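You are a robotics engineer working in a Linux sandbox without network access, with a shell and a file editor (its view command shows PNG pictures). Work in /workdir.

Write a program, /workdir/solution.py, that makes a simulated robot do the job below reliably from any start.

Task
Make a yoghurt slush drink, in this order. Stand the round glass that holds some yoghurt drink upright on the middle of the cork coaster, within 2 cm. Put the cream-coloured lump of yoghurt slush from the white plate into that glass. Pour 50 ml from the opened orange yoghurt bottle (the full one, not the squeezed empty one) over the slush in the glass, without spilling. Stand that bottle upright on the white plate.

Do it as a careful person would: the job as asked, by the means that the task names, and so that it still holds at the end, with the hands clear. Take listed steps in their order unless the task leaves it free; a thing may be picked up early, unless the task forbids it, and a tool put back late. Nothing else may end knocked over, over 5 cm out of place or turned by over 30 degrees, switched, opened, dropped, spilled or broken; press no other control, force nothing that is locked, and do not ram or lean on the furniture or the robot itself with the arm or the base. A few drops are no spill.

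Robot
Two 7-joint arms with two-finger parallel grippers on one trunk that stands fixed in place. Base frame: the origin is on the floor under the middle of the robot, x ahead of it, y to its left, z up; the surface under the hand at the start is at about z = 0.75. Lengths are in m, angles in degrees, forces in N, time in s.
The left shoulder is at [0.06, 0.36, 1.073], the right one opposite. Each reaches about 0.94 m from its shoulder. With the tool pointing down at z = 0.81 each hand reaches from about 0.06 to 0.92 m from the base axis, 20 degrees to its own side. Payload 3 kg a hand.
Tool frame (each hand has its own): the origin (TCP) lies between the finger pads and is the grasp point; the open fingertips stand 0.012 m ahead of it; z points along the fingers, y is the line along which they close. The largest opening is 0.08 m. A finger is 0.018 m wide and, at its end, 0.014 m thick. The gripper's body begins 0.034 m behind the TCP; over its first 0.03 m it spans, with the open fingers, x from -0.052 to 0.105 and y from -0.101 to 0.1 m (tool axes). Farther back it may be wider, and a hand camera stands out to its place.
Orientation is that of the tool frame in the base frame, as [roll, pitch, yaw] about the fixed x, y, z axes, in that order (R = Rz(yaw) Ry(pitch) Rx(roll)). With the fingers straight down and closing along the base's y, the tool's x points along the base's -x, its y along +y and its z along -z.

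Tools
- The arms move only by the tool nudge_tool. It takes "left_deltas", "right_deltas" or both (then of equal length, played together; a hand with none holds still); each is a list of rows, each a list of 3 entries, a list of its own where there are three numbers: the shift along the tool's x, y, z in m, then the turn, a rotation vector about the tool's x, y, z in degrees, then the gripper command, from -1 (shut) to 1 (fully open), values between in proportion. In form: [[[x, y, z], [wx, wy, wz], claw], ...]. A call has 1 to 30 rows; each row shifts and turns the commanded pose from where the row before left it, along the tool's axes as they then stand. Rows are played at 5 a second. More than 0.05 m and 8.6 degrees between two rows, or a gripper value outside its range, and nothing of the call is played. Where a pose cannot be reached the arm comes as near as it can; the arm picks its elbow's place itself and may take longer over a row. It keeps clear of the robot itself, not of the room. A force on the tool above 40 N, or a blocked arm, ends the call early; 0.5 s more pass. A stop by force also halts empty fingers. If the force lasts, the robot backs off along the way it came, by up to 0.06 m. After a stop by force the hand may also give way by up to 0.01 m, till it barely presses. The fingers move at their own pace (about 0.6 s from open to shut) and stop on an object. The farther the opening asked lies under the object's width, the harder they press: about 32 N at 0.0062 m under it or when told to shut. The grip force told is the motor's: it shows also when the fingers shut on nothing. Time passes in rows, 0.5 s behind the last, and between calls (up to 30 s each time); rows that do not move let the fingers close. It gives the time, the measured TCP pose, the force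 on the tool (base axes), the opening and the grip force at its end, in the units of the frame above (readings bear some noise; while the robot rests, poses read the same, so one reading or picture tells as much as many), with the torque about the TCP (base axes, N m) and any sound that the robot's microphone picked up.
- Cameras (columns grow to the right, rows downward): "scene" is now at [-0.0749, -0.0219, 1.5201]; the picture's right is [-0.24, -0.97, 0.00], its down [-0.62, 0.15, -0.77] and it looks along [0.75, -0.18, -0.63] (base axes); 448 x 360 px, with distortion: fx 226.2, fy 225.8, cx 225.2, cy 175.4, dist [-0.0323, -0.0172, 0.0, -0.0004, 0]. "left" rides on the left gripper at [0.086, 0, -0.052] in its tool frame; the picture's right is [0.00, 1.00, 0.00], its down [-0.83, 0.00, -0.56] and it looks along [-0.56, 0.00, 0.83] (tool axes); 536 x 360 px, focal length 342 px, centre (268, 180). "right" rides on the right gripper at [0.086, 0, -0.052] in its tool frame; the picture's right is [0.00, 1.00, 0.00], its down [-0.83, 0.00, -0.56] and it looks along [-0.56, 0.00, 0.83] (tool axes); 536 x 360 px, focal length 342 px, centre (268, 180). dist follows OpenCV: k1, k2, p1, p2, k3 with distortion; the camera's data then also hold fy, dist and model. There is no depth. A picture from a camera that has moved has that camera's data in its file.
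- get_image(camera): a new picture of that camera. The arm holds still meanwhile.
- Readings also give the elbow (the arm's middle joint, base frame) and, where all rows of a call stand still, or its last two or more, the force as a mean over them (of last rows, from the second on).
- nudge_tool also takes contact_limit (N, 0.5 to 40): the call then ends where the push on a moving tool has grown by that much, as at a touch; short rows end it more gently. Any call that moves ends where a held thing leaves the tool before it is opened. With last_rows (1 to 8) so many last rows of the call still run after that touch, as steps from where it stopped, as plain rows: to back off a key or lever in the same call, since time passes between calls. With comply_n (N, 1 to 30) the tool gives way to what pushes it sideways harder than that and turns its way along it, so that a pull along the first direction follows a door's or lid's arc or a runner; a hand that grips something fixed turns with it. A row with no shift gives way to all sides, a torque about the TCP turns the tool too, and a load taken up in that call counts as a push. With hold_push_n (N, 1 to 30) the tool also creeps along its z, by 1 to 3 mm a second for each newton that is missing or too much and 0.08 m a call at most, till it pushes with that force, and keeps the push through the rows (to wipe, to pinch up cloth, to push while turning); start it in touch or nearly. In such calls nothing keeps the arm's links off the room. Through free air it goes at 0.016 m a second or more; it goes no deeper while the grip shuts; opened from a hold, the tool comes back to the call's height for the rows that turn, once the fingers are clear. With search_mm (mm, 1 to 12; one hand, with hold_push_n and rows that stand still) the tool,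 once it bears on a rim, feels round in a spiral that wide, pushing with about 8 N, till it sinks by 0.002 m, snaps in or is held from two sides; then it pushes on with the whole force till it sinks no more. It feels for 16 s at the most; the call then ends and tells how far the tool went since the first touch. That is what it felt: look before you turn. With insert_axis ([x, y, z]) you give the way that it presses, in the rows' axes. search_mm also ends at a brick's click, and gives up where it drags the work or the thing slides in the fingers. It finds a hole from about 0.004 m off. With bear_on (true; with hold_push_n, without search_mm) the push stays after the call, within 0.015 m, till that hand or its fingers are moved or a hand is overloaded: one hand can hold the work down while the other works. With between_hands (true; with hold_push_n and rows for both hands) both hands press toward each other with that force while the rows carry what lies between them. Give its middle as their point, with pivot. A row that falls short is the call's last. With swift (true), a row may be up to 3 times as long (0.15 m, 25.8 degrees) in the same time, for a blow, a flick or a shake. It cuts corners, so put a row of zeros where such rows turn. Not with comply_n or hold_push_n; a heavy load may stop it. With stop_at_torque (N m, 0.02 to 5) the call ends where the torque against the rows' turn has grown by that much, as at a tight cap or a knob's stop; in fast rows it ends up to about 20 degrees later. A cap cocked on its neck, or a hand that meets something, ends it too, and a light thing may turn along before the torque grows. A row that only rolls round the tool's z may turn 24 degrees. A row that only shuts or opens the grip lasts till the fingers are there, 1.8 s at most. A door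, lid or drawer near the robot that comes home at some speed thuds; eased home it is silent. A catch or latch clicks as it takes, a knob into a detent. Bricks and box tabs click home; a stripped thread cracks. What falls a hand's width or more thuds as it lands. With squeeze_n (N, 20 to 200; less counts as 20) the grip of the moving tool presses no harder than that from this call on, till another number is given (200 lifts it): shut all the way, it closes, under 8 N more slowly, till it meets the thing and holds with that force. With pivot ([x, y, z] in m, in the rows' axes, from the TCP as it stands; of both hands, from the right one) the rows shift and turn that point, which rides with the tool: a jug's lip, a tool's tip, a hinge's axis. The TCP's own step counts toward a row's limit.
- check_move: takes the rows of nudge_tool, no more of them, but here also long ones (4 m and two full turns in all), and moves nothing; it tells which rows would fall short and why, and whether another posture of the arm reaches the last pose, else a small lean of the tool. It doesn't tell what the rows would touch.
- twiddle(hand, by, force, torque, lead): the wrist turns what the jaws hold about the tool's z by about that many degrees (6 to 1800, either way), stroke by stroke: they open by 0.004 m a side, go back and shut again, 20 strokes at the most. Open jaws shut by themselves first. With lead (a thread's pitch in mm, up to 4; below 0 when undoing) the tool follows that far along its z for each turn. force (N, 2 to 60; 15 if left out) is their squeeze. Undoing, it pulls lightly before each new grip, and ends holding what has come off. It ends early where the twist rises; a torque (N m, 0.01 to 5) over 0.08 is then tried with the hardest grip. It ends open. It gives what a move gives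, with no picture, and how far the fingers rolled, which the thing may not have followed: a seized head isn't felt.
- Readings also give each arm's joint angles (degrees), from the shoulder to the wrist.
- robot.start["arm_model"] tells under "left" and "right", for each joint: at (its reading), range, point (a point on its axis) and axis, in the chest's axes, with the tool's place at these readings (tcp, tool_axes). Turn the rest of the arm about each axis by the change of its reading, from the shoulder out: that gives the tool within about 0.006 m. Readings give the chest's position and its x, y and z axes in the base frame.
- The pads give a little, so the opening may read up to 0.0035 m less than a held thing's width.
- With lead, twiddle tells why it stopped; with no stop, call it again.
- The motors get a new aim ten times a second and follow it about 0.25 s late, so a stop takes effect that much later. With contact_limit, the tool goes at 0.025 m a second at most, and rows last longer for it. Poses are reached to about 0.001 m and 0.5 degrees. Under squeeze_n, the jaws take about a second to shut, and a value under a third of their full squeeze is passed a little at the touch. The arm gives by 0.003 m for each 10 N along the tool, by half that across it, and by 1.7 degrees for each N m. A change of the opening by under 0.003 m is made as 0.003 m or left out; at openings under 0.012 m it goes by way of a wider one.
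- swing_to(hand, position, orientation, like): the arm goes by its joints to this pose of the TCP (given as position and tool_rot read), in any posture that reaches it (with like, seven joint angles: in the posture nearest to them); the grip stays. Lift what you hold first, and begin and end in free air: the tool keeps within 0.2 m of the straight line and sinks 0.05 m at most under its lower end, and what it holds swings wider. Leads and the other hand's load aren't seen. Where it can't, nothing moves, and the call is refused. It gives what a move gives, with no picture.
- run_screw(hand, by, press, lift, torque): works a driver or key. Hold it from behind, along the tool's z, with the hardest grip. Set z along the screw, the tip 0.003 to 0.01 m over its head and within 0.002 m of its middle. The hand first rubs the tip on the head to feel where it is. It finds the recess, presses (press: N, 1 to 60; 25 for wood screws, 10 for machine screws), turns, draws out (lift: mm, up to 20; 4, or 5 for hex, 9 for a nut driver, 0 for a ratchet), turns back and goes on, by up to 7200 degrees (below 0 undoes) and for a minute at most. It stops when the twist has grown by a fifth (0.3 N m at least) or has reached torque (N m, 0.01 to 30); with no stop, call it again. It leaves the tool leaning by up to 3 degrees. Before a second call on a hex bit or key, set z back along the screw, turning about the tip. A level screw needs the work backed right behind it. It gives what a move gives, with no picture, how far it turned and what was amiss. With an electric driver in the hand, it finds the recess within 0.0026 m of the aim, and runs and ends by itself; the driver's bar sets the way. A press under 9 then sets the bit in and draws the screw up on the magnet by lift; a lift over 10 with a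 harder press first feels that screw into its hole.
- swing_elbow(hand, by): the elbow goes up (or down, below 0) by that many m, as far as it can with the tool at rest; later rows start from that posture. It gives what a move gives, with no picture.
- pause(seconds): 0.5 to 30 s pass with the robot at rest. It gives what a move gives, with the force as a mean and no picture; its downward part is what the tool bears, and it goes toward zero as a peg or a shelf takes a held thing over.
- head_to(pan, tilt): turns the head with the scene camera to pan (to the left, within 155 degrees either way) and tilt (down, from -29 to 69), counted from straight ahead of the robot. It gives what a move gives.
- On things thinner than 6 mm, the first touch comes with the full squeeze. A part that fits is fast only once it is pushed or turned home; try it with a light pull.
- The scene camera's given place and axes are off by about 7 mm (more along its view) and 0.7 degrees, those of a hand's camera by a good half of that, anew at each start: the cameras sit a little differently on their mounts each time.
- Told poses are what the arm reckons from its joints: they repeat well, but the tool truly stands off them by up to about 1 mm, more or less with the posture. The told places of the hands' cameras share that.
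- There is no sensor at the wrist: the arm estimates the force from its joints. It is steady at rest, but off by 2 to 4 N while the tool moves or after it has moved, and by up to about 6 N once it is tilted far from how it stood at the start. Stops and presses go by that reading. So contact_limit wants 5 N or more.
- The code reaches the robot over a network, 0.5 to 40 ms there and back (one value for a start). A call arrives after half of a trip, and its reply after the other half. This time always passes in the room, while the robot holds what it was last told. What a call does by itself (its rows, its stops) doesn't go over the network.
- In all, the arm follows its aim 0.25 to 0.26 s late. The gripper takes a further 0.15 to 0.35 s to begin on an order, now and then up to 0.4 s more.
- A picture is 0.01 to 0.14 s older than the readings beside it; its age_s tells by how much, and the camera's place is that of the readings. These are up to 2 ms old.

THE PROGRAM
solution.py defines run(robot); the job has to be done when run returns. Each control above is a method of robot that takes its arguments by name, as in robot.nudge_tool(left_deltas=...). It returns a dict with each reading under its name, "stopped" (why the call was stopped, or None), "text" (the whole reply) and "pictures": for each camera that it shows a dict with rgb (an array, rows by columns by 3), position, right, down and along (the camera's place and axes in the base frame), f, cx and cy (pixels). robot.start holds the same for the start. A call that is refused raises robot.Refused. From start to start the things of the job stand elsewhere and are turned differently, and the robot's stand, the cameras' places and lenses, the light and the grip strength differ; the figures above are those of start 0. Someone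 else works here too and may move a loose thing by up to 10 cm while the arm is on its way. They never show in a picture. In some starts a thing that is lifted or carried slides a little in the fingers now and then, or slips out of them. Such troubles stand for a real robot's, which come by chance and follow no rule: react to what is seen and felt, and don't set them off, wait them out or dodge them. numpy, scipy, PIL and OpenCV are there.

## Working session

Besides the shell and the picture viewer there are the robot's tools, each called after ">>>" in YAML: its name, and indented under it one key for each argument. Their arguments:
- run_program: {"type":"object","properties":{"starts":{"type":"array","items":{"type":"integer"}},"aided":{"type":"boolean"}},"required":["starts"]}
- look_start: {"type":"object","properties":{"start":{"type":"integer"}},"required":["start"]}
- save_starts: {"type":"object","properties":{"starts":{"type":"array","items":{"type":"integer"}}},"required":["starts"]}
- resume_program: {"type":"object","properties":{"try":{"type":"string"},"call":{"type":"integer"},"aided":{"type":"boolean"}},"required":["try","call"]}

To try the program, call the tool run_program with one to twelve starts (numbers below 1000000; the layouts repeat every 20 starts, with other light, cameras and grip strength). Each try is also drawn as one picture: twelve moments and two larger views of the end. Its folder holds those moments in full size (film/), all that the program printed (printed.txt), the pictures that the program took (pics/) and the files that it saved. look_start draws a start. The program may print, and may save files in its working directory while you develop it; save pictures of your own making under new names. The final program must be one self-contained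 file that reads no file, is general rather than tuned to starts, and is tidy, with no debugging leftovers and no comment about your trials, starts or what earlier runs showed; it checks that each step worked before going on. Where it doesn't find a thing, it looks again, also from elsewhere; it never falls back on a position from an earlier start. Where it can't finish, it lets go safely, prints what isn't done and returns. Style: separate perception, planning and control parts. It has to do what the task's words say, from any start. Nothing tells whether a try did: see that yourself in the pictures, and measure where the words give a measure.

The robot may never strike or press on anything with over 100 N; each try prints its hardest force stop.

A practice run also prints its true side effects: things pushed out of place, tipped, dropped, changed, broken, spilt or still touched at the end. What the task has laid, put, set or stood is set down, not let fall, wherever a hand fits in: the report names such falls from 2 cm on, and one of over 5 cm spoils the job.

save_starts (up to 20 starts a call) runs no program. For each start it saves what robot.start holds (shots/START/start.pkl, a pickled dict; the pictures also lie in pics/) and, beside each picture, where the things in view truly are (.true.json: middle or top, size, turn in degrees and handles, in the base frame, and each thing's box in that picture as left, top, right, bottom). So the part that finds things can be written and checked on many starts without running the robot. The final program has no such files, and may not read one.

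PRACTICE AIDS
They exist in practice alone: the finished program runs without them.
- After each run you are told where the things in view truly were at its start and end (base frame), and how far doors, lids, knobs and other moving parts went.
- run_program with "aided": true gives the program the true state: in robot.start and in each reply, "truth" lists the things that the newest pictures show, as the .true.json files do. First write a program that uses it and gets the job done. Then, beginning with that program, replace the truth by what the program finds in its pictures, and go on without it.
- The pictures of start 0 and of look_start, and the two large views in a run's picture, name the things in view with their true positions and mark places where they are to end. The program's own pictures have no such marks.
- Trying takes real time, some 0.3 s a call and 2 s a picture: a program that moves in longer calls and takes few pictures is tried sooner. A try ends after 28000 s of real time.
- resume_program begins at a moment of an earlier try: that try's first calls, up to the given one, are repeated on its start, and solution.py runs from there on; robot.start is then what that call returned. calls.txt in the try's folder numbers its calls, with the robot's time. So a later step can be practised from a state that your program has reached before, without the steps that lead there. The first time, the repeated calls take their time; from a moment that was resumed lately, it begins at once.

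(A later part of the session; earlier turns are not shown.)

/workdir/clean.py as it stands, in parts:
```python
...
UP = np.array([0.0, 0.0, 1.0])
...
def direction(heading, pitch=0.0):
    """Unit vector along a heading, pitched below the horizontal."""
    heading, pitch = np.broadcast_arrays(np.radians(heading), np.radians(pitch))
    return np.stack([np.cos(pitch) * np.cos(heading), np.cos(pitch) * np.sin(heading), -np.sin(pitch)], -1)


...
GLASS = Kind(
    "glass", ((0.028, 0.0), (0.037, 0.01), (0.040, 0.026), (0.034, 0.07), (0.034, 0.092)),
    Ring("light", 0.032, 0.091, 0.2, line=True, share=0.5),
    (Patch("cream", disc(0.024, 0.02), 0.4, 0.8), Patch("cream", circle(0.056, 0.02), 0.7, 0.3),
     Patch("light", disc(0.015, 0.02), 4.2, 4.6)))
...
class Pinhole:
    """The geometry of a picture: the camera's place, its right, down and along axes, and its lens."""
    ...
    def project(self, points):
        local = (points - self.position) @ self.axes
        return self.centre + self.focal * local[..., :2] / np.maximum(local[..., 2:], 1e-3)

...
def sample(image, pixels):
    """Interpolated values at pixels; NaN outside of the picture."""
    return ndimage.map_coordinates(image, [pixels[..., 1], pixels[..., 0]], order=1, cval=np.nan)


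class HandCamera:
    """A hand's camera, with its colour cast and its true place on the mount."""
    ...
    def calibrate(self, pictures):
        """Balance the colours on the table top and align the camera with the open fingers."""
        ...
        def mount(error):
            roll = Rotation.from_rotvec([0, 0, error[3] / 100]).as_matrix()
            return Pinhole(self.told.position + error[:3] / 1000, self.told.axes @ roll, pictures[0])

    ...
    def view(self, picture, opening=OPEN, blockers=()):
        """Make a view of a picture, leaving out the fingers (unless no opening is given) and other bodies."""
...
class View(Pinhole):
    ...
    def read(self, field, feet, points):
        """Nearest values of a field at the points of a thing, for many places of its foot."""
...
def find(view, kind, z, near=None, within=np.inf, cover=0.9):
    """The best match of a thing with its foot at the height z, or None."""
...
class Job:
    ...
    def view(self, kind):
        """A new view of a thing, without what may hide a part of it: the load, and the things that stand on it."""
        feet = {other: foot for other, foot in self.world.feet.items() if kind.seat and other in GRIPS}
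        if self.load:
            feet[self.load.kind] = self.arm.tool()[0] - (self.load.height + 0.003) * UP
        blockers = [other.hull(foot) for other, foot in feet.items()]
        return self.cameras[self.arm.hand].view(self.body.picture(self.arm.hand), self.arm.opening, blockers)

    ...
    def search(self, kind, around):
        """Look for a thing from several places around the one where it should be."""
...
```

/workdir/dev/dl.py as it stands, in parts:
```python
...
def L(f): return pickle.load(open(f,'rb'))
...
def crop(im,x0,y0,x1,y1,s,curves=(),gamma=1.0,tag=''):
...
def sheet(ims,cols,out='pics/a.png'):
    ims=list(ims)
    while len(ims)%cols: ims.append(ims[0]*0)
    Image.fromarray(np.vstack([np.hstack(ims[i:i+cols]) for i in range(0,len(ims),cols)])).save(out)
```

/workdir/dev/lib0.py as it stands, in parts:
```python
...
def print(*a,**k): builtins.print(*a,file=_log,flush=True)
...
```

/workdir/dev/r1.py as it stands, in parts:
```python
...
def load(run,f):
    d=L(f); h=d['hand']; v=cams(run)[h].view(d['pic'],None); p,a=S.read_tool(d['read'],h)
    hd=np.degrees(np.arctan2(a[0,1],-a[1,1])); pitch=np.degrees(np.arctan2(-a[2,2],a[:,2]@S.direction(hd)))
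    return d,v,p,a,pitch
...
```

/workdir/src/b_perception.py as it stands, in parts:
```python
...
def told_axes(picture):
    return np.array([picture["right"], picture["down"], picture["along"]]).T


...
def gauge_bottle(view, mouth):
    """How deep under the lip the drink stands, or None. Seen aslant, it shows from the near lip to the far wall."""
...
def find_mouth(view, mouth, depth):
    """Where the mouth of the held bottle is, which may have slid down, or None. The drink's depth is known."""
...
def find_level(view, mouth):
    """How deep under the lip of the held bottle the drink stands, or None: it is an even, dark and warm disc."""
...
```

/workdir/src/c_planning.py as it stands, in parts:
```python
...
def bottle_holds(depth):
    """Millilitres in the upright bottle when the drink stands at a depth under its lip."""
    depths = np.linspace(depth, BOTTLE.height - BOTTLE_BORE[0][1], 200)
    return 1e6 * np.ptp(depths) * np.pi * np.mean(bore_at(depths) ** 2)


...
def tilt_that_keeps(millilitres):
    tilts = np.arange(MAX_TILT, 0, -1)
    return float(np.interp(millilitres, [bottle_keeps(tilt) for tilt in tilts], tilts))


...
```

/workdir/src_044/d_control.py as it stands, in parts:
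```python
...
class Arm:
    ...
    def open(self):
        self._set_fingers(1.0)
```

View /workdir/pics/a.png

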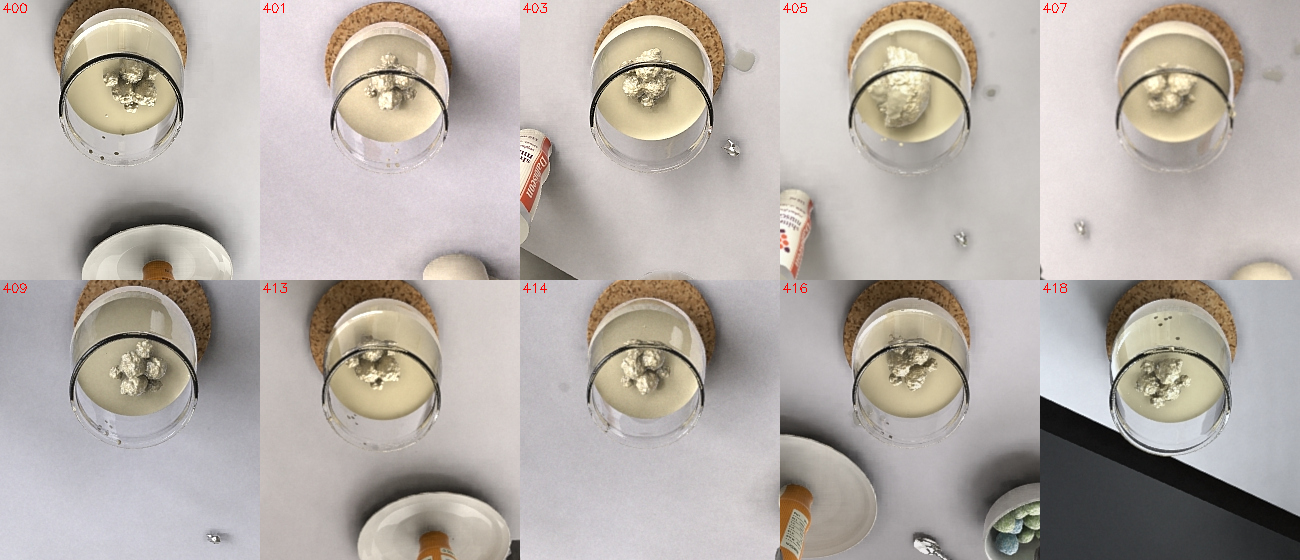

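View /workdir/runs/047_start403/film.png

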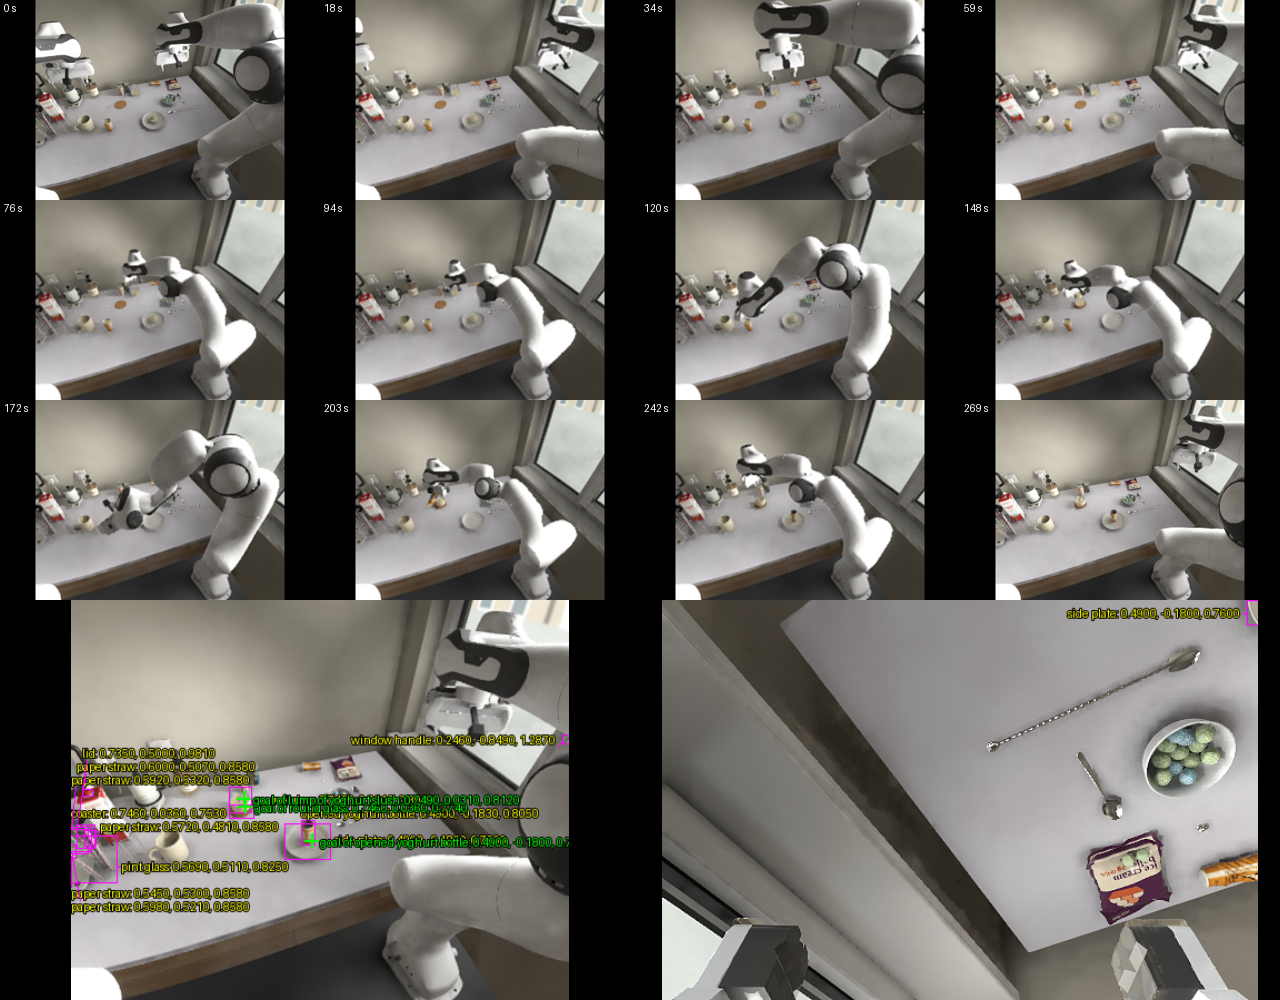

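```bash
cd /workdir && cat runs/047_start403/pics/199_right.json | head -c 700; echo; ls runs/047_start403/pics/*.png | xargs -n1 basename | tr '\n' ' '; echo; sed -n '1,3p;125,140p' runs/047_start403/calls.txt | cut -c1-160; for f in dev/r9.py dev/r11.py dev/r12.py dev/r13.py; do echo "== $f"; head -25 $f | cut -c1-220; done
```

```text
{"position": [0.6871, -0.0323, 1.0154], "right": [-0.7075, 0.7067, -0.0002], "down": [0.5842, 0.5851, 0.5625], "along": [0.3976, 0.3979, -0.8268], "f": 342.5, "cx": 268.0, "cy": 180.0, "age_s": 0.113}
000_left.png 000_right.png 000_scene.png 007_left.png 010_left.png 012_left.png 014_left.png 017_left.png 019_left.png 021_left.png 023_left.png 026_left.png 031_right.png 033_right.png 035_right.png 038_right.png 040_right.png 042_right.png 049_right.png 051_right.png 069_right.png 072_right.png 077_right.png 079_right.png 090_right.png 093_right.png 101_right.png 102_right.png 106_right.png 109_right.png 112_right.png 120_right.png 122_right.png 136_right.png 142_right.png 144_right.png 152_right.png 156_right.png 157_right.png 164_right.png 168_right.png 170_right.png 177_right.png 178_right.png 182_right.png 184_right.png 199_right.png 201_right.png 
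1 1.4 s nudge_tool
2 4.9 s nudge_tool
3 6.1 s nudge_tool
125 187.6 s nudge_tool
126 187.6 s get_image
127 189.2 s nudge_tool
128 191.8 s pause
129 191.8 s get_image
130 193.1 s get_image
131 194.9 s nudge_tool
132 200.1 s nudge_tool
133 203.1 s pause
134 207.3 s nudge_tool
135 209.8 s pause
136 209.8 s get_image
137 212.7 s check_move
138 217.2 s nudge_tool
139 217.3 s get_image
140 218.7 s nudge_tool
== dev/r9.py
from dl import *
ims=[]
for run in sorted(glob.glob('runs/032_start*'))[:4]:
  for n in (23,24):
    d=L(f'{run}/p{n}.pkl'); h=d['hand']; v=cams(run)[h].view(d['pic'],None)
    f=d['feet']['lump of slush']
    c=v.project(f+[0,0,0.025]).astype(int); r=50 if n==23 else 100
    y0=min(max(c[1]-r,0),360-2*r); x0=min(max(c[0]-r,0),536-2*r)
    ims.append(crop(d['pic']['rgb'],x0,y0,x0+2*r,y0+2*r,200//r,tag=f'{run[-3:]} {n}'))
sheet(ims,4)
== dev/r11.py
from dl import *
ims=[]
for f in sorted(glob.glob('runs/040_start202/g?.pkl')):
    d=L(f); v=cams('runs/032_start202')['right'].view(d['pic']); mouth=d['foot']+S.BOTTLE.height*S.UP
    dep=S.gauge_bottle(v,mouth); s=S.find(v,S.BOTTLE,0.75,d['foot'],0.015,0.65); print(f[-6:],round(d['keeps'],1),dep,dep and round(S.bottle_holds(dep),1), s and round(s.score,2))
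    c=v.project(mouth).astype(int); ims.append(crop(d['pic']['rgb'],c[0]-80,c[1]-80,c[0]+80,c[1]+80,1.6))
sheet(ims,6)
== dev/r12.py
from dl import *
import re
from clean import *
ims=[]
for run in sorted(glob.glob('runs/0[3-9][0-9]_start*')):
    if not os.path.exists(run+'/start.pkl'): continue
    for n,sc in re.findall(r'p(\d+) spot coaster 0.015 \(([\d.]+)',open(run+'/log.txt').read()):
        if float(sc)<0.9:
            d=L(f'{run}/p{n}.pkl'); h=d['hand']; f=d['feet']['coaster']
            v=cams(run)[h].view(d['pic'],d['read'][h+'_grip_width'],[GLASS.hull(d['feet']['glass'])])
            print(run,n,sc,[round(float(match_patch(v,p,f[None])[0]),2) for p in COASTER.patches],match_ring(v,COASTER.edge,f[None],0.4),np.isfinite(v.read('warm',f[None],circle(0.053,0.005,40))-v.read('warm',f[None],cir
            c=v.project(f).astype(int); x0,y0=max(c[0]-110,0),max(c[1]-100,0)
            ims+=[crop(d['pic']['rgb'],x0,y0,x0+220,y0+220,1.2),crop(np.nan_to_num(v.fields['cork'],nan=0.5)*255,x0,y0,x0+220,y0+220,1.2,[(v.project(f+p.points),(255,0,0)) for p in COASTER.patches])]
sheet(ims,6)
== dev/r13.py
from dl import *
from sim import layout
for run in sorted(glob.glob('runs/0[1-9][0-9]_start*')):
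    if not os.path.exists(run+'/world.pkl'): continue
    s=int(run.split('start')[1]); F=layout(s%20); feet,_=L(run+'/world.pkl')
    e={k.name[:3]:round(S.gap(F[k],feet[k.name])*1e3) for k in F}
    if max(e.values())>6: print(run,e)
```

```bash
cd /workdir && cat > dev/m4.py <<'EOF'
from dl import *
import json,re
from clean import *
def pic(f):
    d={k:(np.array(v) if isinstance(v,list) else v) for k,v in json.load(open(f[:-4]+'.json')).items()}; d['rgb']=np.array(Image.open(f).convert('RGB')); return d
def camera(run,hand):
    fs=sorted(glob.glob(f'{run}/pics/*_{hand}.png')); c=HandCamera(L('shots/0/start.pkl'),hand)
    cache=f'/tmp/cam_{run[5:]}_{hand}.pkl'; p=pic(fs[1]); c.told=Pinhole(c.told.position,c.told.axes,p)
    if not os.path.exists(cache):
        c.calibrate([pic(f) for f in fs[1:10 if hand=='left' else 7]]); pickle.dump((c.gains,c.mount.position,c.mount.axes),open(cache,'wb'))
    c.gains,a,b=L(cache); c.mount=Pinhole(a,b,p); return c
def level(v):
    s=find(v,GLASS,0.756); foot=s.foot; away=np.degrees(np.arctan2(*(foot-v.position)[1::-1]))
    best=(-9,)
    dirs=direction(away+np.linspace(-100,100,120))
    for h in np.arange(0.035,0.06,0.0001):
        for r in np.arange(0.031,0.039,0.0002):
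            f=lambda d: sample(v.fields['warm'],v.project(foot+h*UP+(r+d)*dirs))
            sc=np.nanmean(np.tanh((f(-0.0012)-f(0.0012))/0.08))
            if sc>best[0]: best=(sc,h,r)
    f=lambda h,d: sample(v.fields['warm'],v.project(foot+h*UP+(0.0361+d)*dirs[30:90]))
    hs=np.arange(0.035,0.06,0.00005); h2=hs[np.argmax([np.nanmean(np.tanh((f(h,-0.0012)-f(h,0.0012))/0.08)) for h in hs])]
    return best,h2,foot
if __name__=='__main__':
  for run in sorted(sum([glob.glob(a) for a in sys.argv[1:]],[])):
    m=re.search(r'Done; (\d+)',open(run+'/printed.txt').read())
    if not m: continue
    out=[]
    for f in sorted(glob.glob(run+'/pics/*.png'))[-2:]:
        hand=f.split('_')[-1][:-4]; v=camera(run,hand).view(pic(f),None)
        (sc,h,r),h2,foot=level(v); out.append(f'h {h*1e3:.1f} r {r*1e3:.1f} sc {sc:.2f} h2 {h2*1e3:.2f}')
    print(run[5:],'read',m[1],*out,sep=' | ',flush=True)
EOF
python dev/m4.py 'runs/047*' 'runs/044*' 'runs/042*' 2>&1 | tail -30
```

```text
042_start208 | read | 53 | h 46.5 r 37.2 sc 0.61 h2 48.45 | h 46.2 r 37.4 sc 0.61 h2 48.45
042_start210 | read | 54 | h 51.2 r 36.0 sc 0.45 h2 51.00 | h 51.2 r 36.0 sc 0.44 h2 50.95
042_start211 | read | 51 | h 48.5 r 36.4 sc 0.55 h2 48.85 | h 48.5 r 36.4 sc 0.55 h2 48.90
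042_start212 | read | 56 | h 47.9 r 36.6 sc 0.52 h2 48.65 | h 47.9 r 36.6 sc 0.53 h2 48.65
042_start214 | read | 55 | h 47.1 r 37.4 sc 0.52 h2 49.25 | h 47.2 r 37.4 sc 0.52 h2 49.30
042_start215 | read | 51 | h 54.1 r 34.2 sc 0.44 h2 50.40 | h 54.1 r 34.2 sc 0.44 h2 50.35
042_start217 | read | 52 | h 51.9 r 35.4 sc 0.53 h2 50.40 | h 51.9 r 35.4 sc 0.53 h2 50.50
042_start219 | read | 52 | h 47.8 r 36.8 sc 0.54 h2 49.00 | h 47.8 r 36.8 sc 0.54 h2 49.05
044_start308 | read | 48 | h 49.4 r 35.8 sc 0.60 h2 48.50 | h 49.4 r 35.8 sc 0.59 h2 48.55
044_start309 | read | 52 | h 45.9 r 37.4 sc 0.53 h2 48.05 | h 45.9 r 37.4 sc 0.54 h2 48.05
044_start311 | read | 54 | h 45.0 r 37.6 sc 0.55 h2 47.65 | h 45.0 r 37.6 sc 0.55 h2 47.65
044_start325 | read | 50 | h 48.9 r 36.4 sc 0.51 h2 49.25 | h 49.3 r 36.2 sc 0.51 h2 49.25
044_start327 | read | 55 | h 47.1 r 37.0 sc 0.54 h2 48.60 | h 47.4 r 36.8 sc 0.53 h2 48.60
047_start400 | read | 52 | h 47.2 r 37.4 sc 0.63 h2 49.45 | h 47.2 r 37.4 sc 0.63 h2 49.45
047_start401 | read | 51 | h 48.1 r 36.2 sc 0.50 h2 48.00 | h 48.4 r 36.0 sc 0.47 h2 47.90
047_start403 | read | 46 | h 54.0 r 34.4 sc 0.35 h2 45.90 | h 54.0 r 34.4 sc 0.36 h2 50.55
047_start405 | read | 52 | h 48.4 r 36.0 sc 0.46 h2 47.75 | h 48.4 r 36.0 sc 0.45 h2 47.75
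047_start407 | read | 51 | h 50.9 r 35.8 sc 0.45 h2 50.55 | h 50.8 r 35.8 sc 0.46 h2 50.50
047_start409 | read | 51 | h 46.0 r 37.4 sc 0.56 h2 48.25 | h 45.6 r 37.6 sc 0.56 h2 48.25
047_start413 | read | 53 | h 48.3 r 36.2 sc 0.61 h2 48.25 | h 48.3 r 36.2 sc 0.60 h2 48.30
047_start414 | read | 53 | h 49.7 r 36.0 sc 0.52 h2 49.25 | h 49.7 r 36.0 sc 0.52 h2 49.30
047_start416 | read | 51 | h 47.9 r 36.8 sc 0.60 h2 49.00 | h 47.9 r 36.8 sc 0.60 h2 49.05
047_start418 | read | 51 | h 52.2 r 34.8 sc 0.54 h2 49.45 | h 51.4 r 35.2 sc 0.55 h2 49.45
```

```bash
cd /workdir && cat > dev/m5.py <<'EOF'
from m4 import *
run='runs/047_start403'; ims=[]
for n in ('106','156','164'):
    p=pic(f'{run}/pics/{n}_right.png'); v=camera(run,'right').view(p,None)
    if n=='106':
        mouth=np.array([0.514,0.131,0.847]); d=gauge_bottle(v,mouth); print(d,bottle_holds(d),tilt_that_keeps(bottle_holds(d)-50))
        c=v.project(mouth).astype(int)
    else:
        cam=camera(run,'right'); axes=told_axes(p)@cam.told.axes.T; place=p['position']-axes@cam.told.position
        mouth=place+0.019*UP; c=v.project(mouth).astype(int)
        if n=='156': m=find_mouth(v,mouth,d); print('mouth',(m-mouth)*1e3,'pitch',np.degrees(np.arcsin(-axes[2,2]))); off=(m-place)@axes
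        else: l=find_level(v,place+axes@off); print(l,bottle_holds(l))
    x0,y0=np.clip(c-100,0,[336,160]); ims.append(crop(p['rgb'],x0,y0,x0+200,y0+200,2,tag=n))
sheet(ims,3)
EOF
python dev/m5.py; grep -h 'MEASURE.*gauge\|find_level' runs/04[24]*/log.txt runs/032*/log.txt | awk '/gauge/{printf "\n%s fill %s", $4,$6} /level/{printf "  level %s",$4}'
```

```text
0.006500000000000002 104.47721359219621 66.29813032374804
mouth [ 2.  -1.5 -1. ] pitch 38.477080694150665
0.043000000000000003 57.0683556324544

6.9 fill 104.0  level 0.048
7.3 fill 103.4  level 0.049
7.1 fill 103.7  level 0.047
7.5 fill 103.2  level 0.051000000000000004
7.1 fill 103.7  level 0.05
7.3 fill 103.4  level 0.047
6.7 fill 104.2  level 0.047
7.5 fill 103.2  level 0.048
6.7 fill 104.2  level 0.044000000000000004
7.5 fill 103.2  level 0.048
6.9 fill 104.0
7.1 fill 103.7  level 0.049
6.5 fill 104.5  level 0.045000000000000005
7.3 fill 103.4  level 0.05
7.3 fill 103.4  level None
6.9 fill 104.0  level 0.049
6.9 fill 104.0  level 0.047
7.7 fill 102.9  level 0.049
6.9 fill 104.0  level 0.051000000000000004
6.7 fill 104.2  level 0.047
7.5 fill 103.2  level 0.048
7.5 fill 103.2  level 0.046000000000000006
```

View /workdir/pics/a.png

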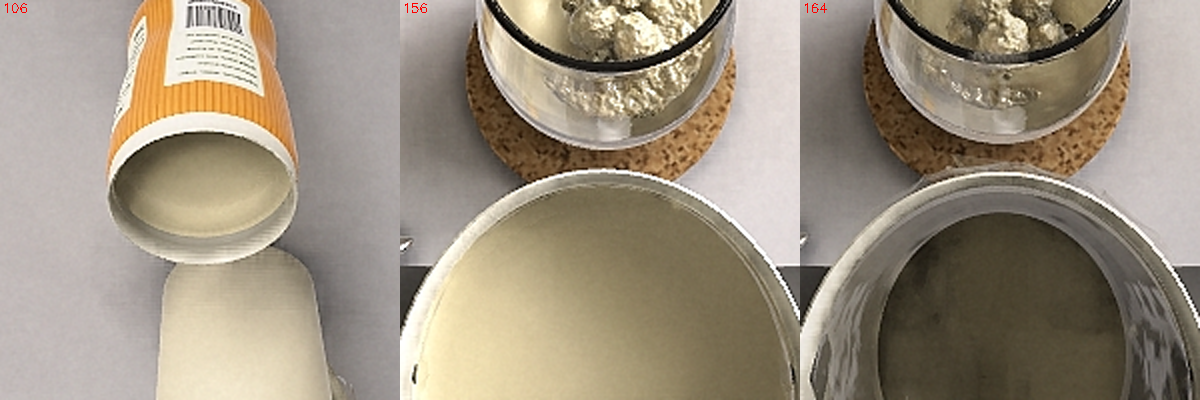

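>>> run_program:
  starts: [422,424,426,428,430,431,432,435,437,439]

```text
start 422: the program ran to its end; ended at 268 s after 168 calls; force stops 0; side effects: none; picture: runs/048_start422/film.png
truly, at the start (base frame, m): round glass middle [0.802, -0.159, 0.796], turned -90.0 degrees; coaster middle [0.565, 0.09, 0.753], turned -61.0 degrees; lump of yoghurt slush middle [0.44, -0.23, 0.777], turned -90.0 degrees; opened yoghurt bottle middle [0.706, -0.084, 0.799], turned 86.0 degrees; side plate middle [0.44, -0.23, 0.76], turned -90.0 degrees; blue ice cream ball middle [0.563, -0.42, 0.779], turned -10.0 degrees; green ice cream ball middle [0.581, -0.388, 0.779], turned -50.0 degrees; green ice cream ball middle [0.618, -0.388, 0.779], turned -90.0 degrees; blue ice cream ball middle [0.58, -0.408, 0.767], turned 110.0 degrees; green ice cream ball middle [0.618, -0.452, 0.779], turned -170.0 degrees; green ice cream ball middle [0.578, -0.433, 0.767], turned 150.0 degrees; small bowl middle [0.6, -0.42, 0.773], turned -90.0 degrees; blue ice cream ball middle [0.637, -0.421, 0.779], turned -130.0 degrees; green ice cream ball middle [0.6, -0.395, 0.767], turned 70.0 degrees; green ice cream ball middle [0.6, -0.42, 0.767], turned -90.0 degrees; green ice cream ball middle [0.599, -0.445, 0.767], turned -50.0 degrees
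truly, at the end (base frame, m): round glass middle [0.57, 0.085, 0.802], turned -59.0 degrees; coaster middle [0.565, 0.09, 0.753], turned -61.0 degrees; opened yoghurt bottle middle [0.44, -0.231, 0.805], turned 35.0 degrees; side plate middle [0.44, -0.23, 0.76], turned -90.0 degrees; paper straw middle [0.495, 0.48, 0.858], turned 145.0 degrees; paper straw middle [0.542, 0.482, 0.858], turned 48.0 degrees; paper straw middle [0.522, 0.431, 0.858], turned -84.0 degrees; paper straw middle [0.548, 0.471, 0.858], turned 15.0 degrees; paper straw middle [0.55, 0.457, 0.858], turned -14.0 degrees; lid middle [0.685, 0.45, 0.981], turned -78.0 degrees; pint glass middle [0.519, 0.461, 0.825], turned -90.0 degrees
truly, parts that move: blender speed dial turns from 0 (shut) to 120 (open) degrees: 0 at the start, 0 to 0 on the way, 0 at the end; syrup pump slides from 0 (shut) to 13 (open) mm: -0 at the start, -0 to -0 on the way, -0 at the end; cold key of the frother slides from 0 (shut) to 2 (open) mm: -0 at the start, -0 to -0 on the way, -0 at the end
Trying again: the right arm did not get through a move (stopped in row 5 (right hand): the held thing left the tool; the commanded pose is now the measured one).
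Done; 55 ml were poured.

start 424: the program ran to its end; ended at 204 s after 129 calls; force stops 0; side effects: none; picture: runs/048_start424/film.png
truly, at the start (base frame, m): round glass middle [0.802, -0.009, 0.796], turned -90.0 degrees; coaster middle [0.649, -0.069, 0.753], turned 41.0 degrees; lump of yoghurt slush middle [0.44, -0.08, 0.777], turned -90.0 degrees; opened yoghurt bottle middle [0.617, 0.128, 0.799], turned 119.0 degrees; side plate middle [0.44, -0.08, 0.76], turned -90.0 degrees; green ice cream ball middle [0.581, -0.238, 0.779], turned -50.0 degrees; blue ice cream ball middle [0.563, -0.27, 0.779], turned -10.0 degrees; green ice cream ball middle [0.618, -0.238, 0.779], turned -90.0 degrees; blue ice cream ball middle [0.58, -0.258, 0.767], turned 110.0 degrees; small bowl middle [0.6, -0.27, 0.773], turned -90.0 degrees; green ice cream ball middle [0.578, -0.283, 0.767], turned 150.0 degrees; green ice cream ball middle [0.6, -0.245, 0.767], turned 70.0 degrees; green ice cream ball middle [0.618, -0.302, 0.779], turned -170.0 degrees; green ice cream ball middle [0.6, -0.27, 0.767], turned -90.0 degrees; blue ice cream ball middle [0.637, -0.271, 0.779], turned -130.0 degrees; green ice cream ball middle [0.599, -0.295, 0.767], turned -50.0 degrees
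truly, at the end (base frame, m): round glass middle [0.643, -0.067, 0.802], turned -89.0 degrees; coaster middle [0.649, -0.069, 0.753], turned 41.0 degrees; opened yoghurt bottle middle [0.437, -0.083, 0.805], turned 44.0 degrees; side plate middle [0.44, -0.08, 0.76], turned -90.0 degrees; paper straw middle [0.495, 0.63, 0.858], turned 145.0 degrees; paper straw middle [0.522, 0.581, 0.858], turned -84.0 degrees; paper straw middle [0.535, 0.585, 0.858], turned -50.0 degrees; lid middle [0.685, 0.6, 0.981], turned -78.0 degrees; paper straw middle [0.542, 0.632, 0.858], turned 48.0 degrees; paper straw middle [0.55, 0.607, 0.858], turned -14.0 degrees; paper straw middle [0.548, 0.621, 0.858], turned 15.0 degrees; pint glass middle [0.519, 0.611, 0.825], turned -90.0 degrees; tall glass middle [0.54, 0.5, 0.825], turned -90.0 degrees
truly, parts that move: syrup pump slides from 0 (shut) to 13 (open) mm: -0 at the start, -0 to -0 on the way, -0 at the end
Done; 53 ml were poured.

start 426: the program ran to its end; ended at 282 s after 161 calls; force stops 0; side effects: none; picture: runs/048_start426/film.png
truly, at the start (base frame, m): round glass middle [0.802, -0.109, 0.796], turned -90.0 degrees; coaster middle [0.368, 0.17, 0.753], turned -121.0 degrees; lump of yoghurt slush middle [0.44, -0.18, 0.777], turned -90.0 degrees; opened yoghurt bottle middle [0.779, 0.166, 0.799], turned 56.0 degrees; side plate middle [0.44, -0.18, 0.76], turned -90.0 degrees; green ice cream ball middle [0.581, -0.338, 0.779], turned -50.0 degrees; green ice cream ball middle [0.618, -0.338, 0.779], turned -90.0 degrees; mug middle [0.52, 0.295, 0.797], turned 110.0 degrees; blue ice cream ball middle [0.563, -0.37, 0.779], turned -10.0 degrees; blue ice cream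 ball middle [0.637, -0.371, 0.779], turned -130.0 degrees; green ice cream ball middle [0.6, -0.345, 0.767], turned 70.0 degrees; small bowl middle [0.6, -0.37, 0.773], turned -90.0 degrees; green ice cream ball middle [0.618, -0.402, 0.779], turned -170.0 degrees; blue ice cream ball middle [0.58, -0.358, 0.767], turned 110.0 degrees; green ice cream ball middle [0.621, -0.358, 0.767], turned 30.0 degrees; green ice cream ball middle [0.6, -0.37, 0.767], turned -90.0 degrees
truly, at the end (base frame, m): round glass middle [0.375, 0.169, 0.802], turned -47.0 degrees; coaster middle [0.369, 0.171, 0.753], turned -121.0 degrees; lump of yoghurt slush middle [0.375, 0.165, 0.793], turned -152.0 degrees; opened yoghurt bottle middle [0.44, -0.18, 0.805], turned -168.0 degrees; side plate middle [0.44, -0.18, 0.76], turned -90.0 degrees; paper straw middle [0.542, 0.532, 0.858], turned 48.0 degrees; paper straw middle [0.548, 0.521, 0.858], turned 15.0 degrees; paper straw middle [0.55, 0.507, 0.858], turned -14.0 degrees; lid middle [0.685, 0.5, 0.981], turned -78.0 degrees; pint glass middle [0.52, 0.511, 0.825], turned -90.0 degrees
truly, parts that move: syrup pump slides from 0 (shut) to 13 (open) mm: -0 at the start, -0 to -0 on the way, -0 at the end; blender drive turns from 0 (shut) to 180 (open) degrees: -0 at the start, -0 to -0 on the way, -0 at the end; cold key of the frother slides from 0 (shut) to 2 (open) mm: -0 at the start, -0 to -0 on the way, -0 at the end
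Taking another grip: no clear way was found to work with the opened bottle.
Trying again: the opened bottle was not seen in its place from close by.
Done; 53 ml were poured.

start 428: the program ran to its end; ended at 243 s after 145 calls; force stops 0; side effects: none; picture: runs/048_start428/film.png
truly, at the start (base frame, m): round glass middle [0.802, -0.109, 0.796], turned -90.0 degrees; coaster middle [0.624, -0.106, 0.753], turned 150.0 degrees; lump of yoghurt slush middle [0.44, -0.18, 0.777], turned -90.0 degrees; opened yoghurt bottle middle [0.69, 0.279, 0.799], turned 112.0 degrees; side plate middle [0.44, -0.18, 0.76], turned -90.0 degrees; green ice cream ball middle [0.618, -0.338, 0.779], turned -90.0 degrees; green ice cream ball middle [0.581, -0.338, 0.779], turned -50.0 degrees; blue ice cream ball middle [0.637, -0.371, 0.779], turned -130.0 degrees; blue ice cream ball middle [0.563, -0.37, 0.779], turned -10.0 degrees; green ice cream ball middle [0.6, -0.345, 0.767], turned 70.0 degrees; small bowl middle [0.6, -0.37, 0.773], turned -90.0 degrees; green ice cream ball middle [0.621, -0.358, 0.767], turned 30.0 degrees; blue ice cream ball middle [0.58, -0.358, 0.767], turned 110.0 degrees; green ice cream ball middle [0.618, -0.402, 0.779], turned -170.0 degrees; green ice cream ball middle [0.6, -0.37, 0.767], turned -90.0 degrees; blue ice cream ball middle [0.621, -0.382, 0.767], turned -10.0 degrees
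truly, at the end (base frame, m): round glass middle [0.626, -0.111, 0.802], turned -91.0 degrees; coaster middle [0.624, -0.106, 0.753], turned 150.0 degrees; lump of yoghurt slush middle [0.623, -0.117, 0.793], turned -112.0 degrees; opened yoghurt bottle middle [0.441, -0.182, 0.805], turned 34.0 degrees; side plate middle [0.44, -0.18, 0.76], turned -90.0 degrees; paper straw middle [0.495, 0.53, 0.858], turned 145.0 degrees; paper straw middle [0.523, 0.481, 0.858], turned -84.0 degrees; paper straw middle [0.542, 0.532, 0.858], turned 48.0 degrees; paper straw middle [0.548, 0.521, 0.858], turned 15.0 degrees; paper straw middle [0.55, 0.507, 0.858], turned -14.0 degrees; lid middle [0.685, 0.5, 0.981], turned -78.0 degrees; pint glass middle [0.52, 0.511, 0.825], turned -90.0 degrees
truly, parts that move: syrup pump slides from 0 (shut) to 13 (open) mm: -0 at the start, -0 to -0 on the way, -0 at the end; cold key of the frother slides from 0 (shut) to 2 (open) mm: -0 at the start, -0 to -0 on the way, -0 at the end; hot key of the frother slides from 0 (shut) to 2 (open) mm: -0 at the start, -0 to -0 on the way, -0 at the end
Done; 51 ml were poured.

start 430: the program ran to its end; ended at 209 s after 129 calls; force stops 0; side effects: none; picture: runs/048_start430/film.png
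truly, at the start (base frame, m): round glass middle [0.802, -0.159, 0.796], turned -90.0 degrees; coaster middle [0.639, -0.094, 0.753], turned -72.0 degrees; lump of yoghurt slush middle [0.44, -0.23, 0.777], turned -90.0 degrees; opened yoghurt bottle middle [0.604, 0.065, 0.799], turned 60.0 degrees; side plate middle [0.44, -0.23, 0.76], turned -90.0 degrees; blue ice cream ball middle [0.563, -0.42, 0.779], turned -10.0 degrees; green ice cream ball middle [0.581, -0.388, 0.779], turned -50.0 degrees; blue ice cream ball middle [0.58, -0.408, 0.767], turned 110.0 degrees; green ice cream ball middle [0.618, -0.388, 0.779], turned -90.0 degrees; green ice cream ball middle [0.578, -0.433, 0.767], turned 150.0 degrees; bar spoon middle [0.475, -0.51, 0.754], turned 88.0 degrees; green ice cream ball middle [0.6, -0.395, 0.767], turned 70.0 degrees; small bowl middle [0.6, -0.42, 0.773], turned -90.0 degrees; green ice cream ball middle [0.6, -0.42, 0.767], turned -90.0 degrees; green ice cream ball middle [0.599, -0.445, 0.767], turned -50.0 degrees; green ice cream ball middle [0.618, -0.452, 0.779], turned -170.0 degrees
truly, at the end (base frame, m): round glass middle [0.64, -0.093, 0.802], turned -75.0 degrees; coaster middle [0.639, -0.094, 0.753], turned -72.0 degrees; opened yoghurt bottle middle [0.44, -0.231, 0.805], turned -1.0 degrees; side plate middle [0.44, -0.23, 0.76], turned -90.0 degrees; paper straw middle [0.495, 0.48, 0.858], turned 145.0 degrees; paper straw middle [0.542, 0.482, 0.858], turned 48.0 degrees; paper straw middle [0.522, 0.431, 0.858], turned -84.0 degrees; paper straw middle [0.548, 0.471, 0.858], turned 15.0 degrees; paper straw middle [0.55, 0.457, 0.858], turned -14.0 degrees; lid middle [0.685, 0.45, 0.981], turned -78.0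 degrees; pint glass middle [0.519, 0.461, 0.825], turned -90.0 degrees
truly, parts that move: blender speed dial turns from 0 (shut) to 120 (open) degrees: 0 at the start, 0 to 0 on the way, 0 at the end; syrup pump slides from 0 (shut) to 13 (open) mm: -0 at the start, -0 to -0 on the way, -0 at the end
Done; 53 ml were poured.

start 431: the program ran to its end; ended at 238 s after 145 calls; force stops 0; side effects: none; picture: runs/048_start431/film.png
truly, at the start (base frame, m): round glass middle [0.802, -0.109, 0.796], turned -90.0 degrees; coaster middle [0.366, 0.032, 0.753], turned 139.0 degrees; lump of yoghurt slush middle [0.44, -0.18, 0.777], turned -90.0 degrees; opened yoghurt bottle middle [0.677, 0.316, 0.799], turned -89.0 degrees; side plate middle [0.44, -0.18, 0.76], turned -90.0 degrees; syrup pump middle [0.868, 0.245, 0.959], slid to -0.0 (shut 0.0, open 0.013); lid middle [0.685, 0.5, 0.981], turned -78.0 degrees; mug middle [0.52, 0.295, 0.797], turned 110.0 degrees; tall glass middle [0.54, 0.4, 0.825], turned -90.0 degrees; milk carton middle [0.685, 0.5, 0.866], turned -78.0 degrees; paper straw middle [0.55, 0.507, 0.858], turned -14.0 degrees; frother lid middle [0.86, 0.41, 0.898], turned -90.0 degrees; crumpled foil lid middle [0.701, 0.132, 0.753], turned -38.0 degrees; paper straw middle [0.548, 0.521, 0.858], turned 15.0 degrees; paper straw middle [0.542, 0.532, 0.858], turned 48.0 degrees; vanilla syrup bottle middle [0.885, 0.245, 0.838], turned -90.0 degrees
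truly, at the end (base frame, m): round glass middle [0.37, 0.027, 0.802], turned -62.0 degrees; coaster middle [0.366, 0.031, 0.753], turned 139.0 degrees; lump of yoghurt slush middle [0.371, 0.026, 0.793], turned -107.0 degrees; opened yoghurt bottle middle [0.439, -0.181, 0.805], turned 47.0 degrees; side plate middle [0.44, -0.18, 0.76], turned -90.0 degrees; paper straw middle [0.542, 0.532, 0.858], turned 48.0 degrees; paper straw middle [0.548, 0.521, 0.858], turned 15.0 degrees; paper straw middle [0.55, 0.507, 0.858], turned -14.0 degrees; lid middle [0.685, 0.5, 0.981], turned -78.0 degrees; pint glass middle [0.52, 0.511, 0.825], turned -90.0 degrees
truly, parts that move: syrup pump slides from 0 (shut) to 13 (open) mm: -0 at the start, -0 to -0 on the way, -0 at the end; blender drive turns from 0 (shut) to 180 (open) degrees: -0 at the start, -0 to -0 on the way, -0 at the end; cold key of the frother slides from 0 (shut) to 2 (open) mm: -0 at the start, -0 to -0 on the way, -0 at the end; hot key of the frother slides from 0 (shut) to 2 (open) mm: -0 at the start, -0 to -0 on the way, -0 at the end
Done; 52 ml were poured.

start 432: the program ran to its end; ended at 217 s after 129 calls; force stops 0; side effects: none; picture: runs/048_start432/film.png
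truly, at the start (base frame, m): round glass middle [0.802, -0.109, 0.796], turned -90.0 degrees; coaster middle [0.4, 0.115, 0.753], turned 80.0 degrees; lump of yoghurt slush middle [0.44, -0.18, 0.777], turned -90.0 degrees; opened yoghurt bottle middle [0.623, 0.208, 0.799], turned -136.0 degrees; side plate middle [0.44, -0.18, 0.76], turned -90.0 degrees; mug middle [0.52, 0.295, 0.797], turned 110.0 degrees; tall glass middle [0.54, 0.4, 0.825], turned -90.0 degrees; lid middle [0.685, 0.5, 0.981], turned -78.0 degrees; paper straw middle [0.522, 0.481, 0.858], turned -84.0 degrees; paper straw middle [0.535, 0.485, 0.858], turned -50.0 degrees; paper straw middle [0.55, 0.507, 0.858], turned -14.0 degrees; blue ice cream ball middle [0.563, -0.37, 0.779], turned -10.0 degrees; green ice cream ball middle [0.581, -0.338, 0.779], turned -50.0 degrees; syrup pump middle [0.868, 0.245, 0.959], slid to -0.0 (shut 0.0, open 0.013); green ice cream ball middle [0.618, -0.338, 0.779], turned -90.0 degrees; paper straw middle [0.548, 0.521, 0.858], turned 15.0 degrees
truly, at the end (base frame, m): round glass middle [0.402, 0.116, 0.802], turned -45.0 degrees; coaster middle [0.4, 0.115, 0.753], turned 80.0 degrees; opened yoghurt bottle middle [0.44, -0.18, 0.805], turned -75.0 degrees; side plate middle [0.44, -0.18, 0.76], turned -90.0 degrees; paper straw middle [0.495, 0.53, 0.858], turned 145.0 degrees; paper straw middle [0.522, 0.481, 0.858], turned -84.0 degrees; paper straw middle [0.542, 0.532, 0.858], turned 48.0 degrees; paper straw middle [0.548, 0.521, 0.858], turned 15.0 degrees; paper straw middle [0.55, 0.507, 0.858], turned -14.0 degrees; lid middle [0.685, 0.5, 0.981], turned -78.0 degrees; pint glass middle [0.519, 0.511, 0.825], turned -90.0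 degrees
truly, parts that move: syrup pump slides from 0 (shut) to 13 (open) mm: -0 at the start, -0 to -0 on the way, -0 at the end; cold key of the frother slides from 0 (shut) to 2 (open) mm: -0 at the start, -0 to -0 on the way, -0 at the end; hot key of the frother slides from 0 (shut) to 2 (open) mm: -0 at the start, -0 to -0 on the way, -0 at the end
Done; 55 ml were poured.

start 435: the program ran to its end; ended at 203 s after 128 calls; force stops 0; side effects: none; picture: runs/048_start435/film.png
truly, at the start (base frame, m): round glass middle [0.802, -0.109, 0.796], turned -90.0 degrees; coaster middle [0.67, -0.095, 0.753], turned 168.0 degrees; lump of yoghurt slush middle [0.44, -0.18, 0.777], turned -90.0 degrees; opened yoghurt bottle middle [0.623, 0.116, 0.799], turned -16.0 degrees; side plate middle [0.44, -0.18, 0.76], turned -90.0 degrees; syrup pump middle [0.868, 0.245, 0.959], slid to -0.0 (shut 0.0, open 0.013); green ice cream ball middle [0.581, -0.338, 0.779], turned -50.0 degrees; green ice cream ball middle [0.618, -0.338, 0.779], turned -90.0 degrees; blue ice cream ball middle [0.563, -0.37, 0.779], turned -10.0 degrees; green ice cream ball middle [0.6, -0.345, 0.767], turned 70.0 degrees; blue ice cream ball middle [0.58, -0.358, 0.767], turned 110.0 degrees; small bowl middle [0.6, -0.37, 0.773], turned -90.0 degrees; blue ice cream ball middle [0.637, -0.371, 0.779], turned -130.0 degrees; green ice cream ball middle [0.6, -0.37, 0.767], turned -90.0 degrees; green ice cream ball middle [0.621, -0.358, 0.767], turned 30.0 degrees; green ice cream ball middle [0.578, -0.383, 0.767], turned 150.0 degrees
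truly, at the end (base frame, m): round glass middle [0.668, -0.096, 0.802], turned -90.0 degrees; coaster middle [0.67, -0.095, 0.753], turned 168.0 degrees; opened yoghurt bottle middle [0.438, -0.181, 0.805], turned -77.0 degrees; side plate middle [0.44, -0.18, 0.76], turned -90.0 degrees; paper straw middle [0.495, 0.53, 0.858], turned 145.0 degrees; paper straw middle [0.523, 0.481, 0.858], turned -84.0 degrees; paper straw middle [0.542, 0.532, 0.858], turned 48.0 degrees; paper straw middle [0.548, 0.521, 0.858], turned 15.0 degrees; paper straw middle [0.55, 0.507, 0.858], turned -14.0 degrees; lid middle [0.685, 0.5, 0.981], turned -78.0 degrees; pint glass middle [0.52, 0.511, 0.825], turned -90.0 degrees
truly, parts that move: syrup pump slides from 0 (shut) to 13 (open) mm: -0 at the start, -0 to -0 on the way, -0 at the end
Done; 54 ml were poured.

start 437: the program ran to its end; ended at 207 s after 128 calls; force stops 0; side effects: none; picture: runs/048_start437/film.png
truly, at the start (base frame, m): round glass middle [0.852, -0.209, 0.796], turned -90.0 degrees; coaster middle [0.382, -0.084, 0.753], turned -61.0 degrees; lump of yoghurt slush middle [0.49, -0.28, 0.777], turned -90.0 degrees; opened yoghurt bottle middle [0.706, 0.15, 0.799], turned 74.0 degrees; side plate middle [0.49, -0.28, 0.76], turned -90.0 degrees; green ice cream ball middle [0.631, -0.438, 0.779], turned -50.0 degrees; blue ice cream ball middle [0.613, -0.47, 0.779], turned -10.0 degrees; mug middle [0.57, 0.195, 0.797], turned 110.0 degrees; green ice cream ball middle [0.668, -0.438, 0.779], turned -90.0 degrees; blue ice cream ball middle [0.63, -0.458, 0.767], turned 110.0 degrees; green ice cream ball middle [0.65, -0.445, 0.767], turned 70.0 degrees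; small bowl middle [0.65, -0.47, 0.773], turned -90.0 degrees; green ice cream ball middle [0.628, -0.483, 0.767], turned 150.0 degrees; green ice cream ball middle [0.65, -0.471, 0.767], turned -90.0 degrees; blue ice cream ball middle [0.687, -0.471, 0.779], turned -130.0 degrees; green ice cream ball middle [0.671, -0.458, 0.767], turned 30.0 degrees
truly, at the end (base frame, m): round glass middle [0.387, -0.087, 0.802], turned -18.0 degrees; coaster middle [0.382, -0.084, 0.753], turned -61.0 degrees; opened yoghurt bottle middle [0.486, -0.279, 0.805], turned 153.0 degrees; side plate middle [0.49, -0.28, 0.76], turned -90.0 degrees; paper straw middle [0.545, 0.43, 0.858], turned 145.0 degrees; paper straw middle [0.552, 0.436, 0.858], turned 134.0 degrees; paper straw middle [0.592, 0.432, 0.858], turned 48.0 degrees; paper straw middle [0.598, 0.421, 0.858], turned 15.0 degrees; paper straw middle [0.573, 0.381, 0.858], turned -84.0 degrees; paper straw middle [0.6, 0.407, 0.858], turned -14.0 degrees; paper straw middle [0.585, 0.385, 0.858], turned -50.0 degrees; paper straw middle [0.597, 0.398, 0.858], turned -26.0 degrees; paper straw middle [0.592, 0.391, 0.858], turned -37.0 degrees
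truly, parts that move: kitchen scale tare button slides from 0 (shut) to 2 (open) mm: -0 at the start, -0 to -0 on the way, -0 at the end; syrup pump slides from 0 (shut) to 13 (open) mm: -0 at the start, -0 to -0 on the way, -0 at the end; cold key of the frother slides from 0 (shut) to 2 (open) mm: -0 at the start, -0 to -0 on the way, -0 at the end; hot key of the frother slides from 0 (shut) to 2 (open) mm: -0 at the start, -0 to -0 on the way, -0 at the end
Done; 54 ml were poured.

start 439: the program ran to its end; ended at 226 s after 133 calls; force stops 0; side effects: none; picture: runs/048_start439/film.png
truly, at the start (base frame, m): round glass middle [0.852, -0.059, 0.796], turned -90.0 degrees; coaster middle [0.489, 0.14, 0.753], turned -69.0 degrees; lump of yoghurt slush middle [0.49, -0.13, 0.777], turned -90.0 degrees; opened yoghurt bottle middle [0.833, 0.157, 0.799], turned -69.0 degrees; side plate middle [0.49, -0.13, 0.76], turned -90.0 degrees; blue ice cream ball middle [0.613, -0.32, 0.779], turned -10.0 degrees; green ice cream ball middle [0.631, -0.288, 0.779], turned -50.0 degrees; blue ice cream ball middle [0.63, -0.308, 0.767], turned 110.0 degrees; bar spoon middle [0.525, -0.41, 0.754], turned 88.0 degrees; green ice cream ball middle [0.628, -0.333, 0.767], turned 150.0 degrees; green ice cream ball middle [0.668, -0.288, 0.779], turned -90.0 degrees; small bowl middle [0.65, -0.32, 0.773], turned -90.0 degrees; green ice cream ball middle [0.65, -0.295, 0.767], turned 70.0 degrees; green ice cream ball middle [0.65, -0.321, 0.767], turned -90.0 degrees; green ice cream ball middle [0.649, -0.345, 0.767], turned -50.0 degrees; green ice cream ball middle [0.668, -0.352, 0.779], turned -170.0 degrees
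truly, at the end (base frame, m): round glass middle [0.488, 0.14, 0.802], turned -60.0 degrees; coaster middle [0.489, 0.14, 0.753], turned -69.0 degrees; lump of yoghurt slush middle [0.492, 0.128, 0.789], turned 22.0 degrees; opened yoghurt bottle middle [0.49, -0.132, 0.805], turned 155.0 degrees; side plate middle [0.49, -0.13, 0.76], turned -90.0 degrees; paper straw middle [0.545, 0.58, 0.858], turned 145.0 degrees; paper straw middle [0.585, 0.535, 0.858], turned -50.0 degrees; paper straw middle [0.592, 0.582, 0.858], turned 48.0 degrees; paper straw middle [0.598, 0.571, 0.858], turned 15.0 degrees; paper straw middle [0.6, 0.557, 0.858], turned -14.0 degrees; lid middle [0.735, 0.55, 0.981], turned -78.0 degrees; pint glass middle [0.57, 0.561, 0.825], turned -90.0 degrees
truly, parts that move: syrup pump slides from 0 (shut) to 13 (open) mm: -0 at the start, -0 to -0 on the way, -0 at the end
Done; 54 ml were poured.
```

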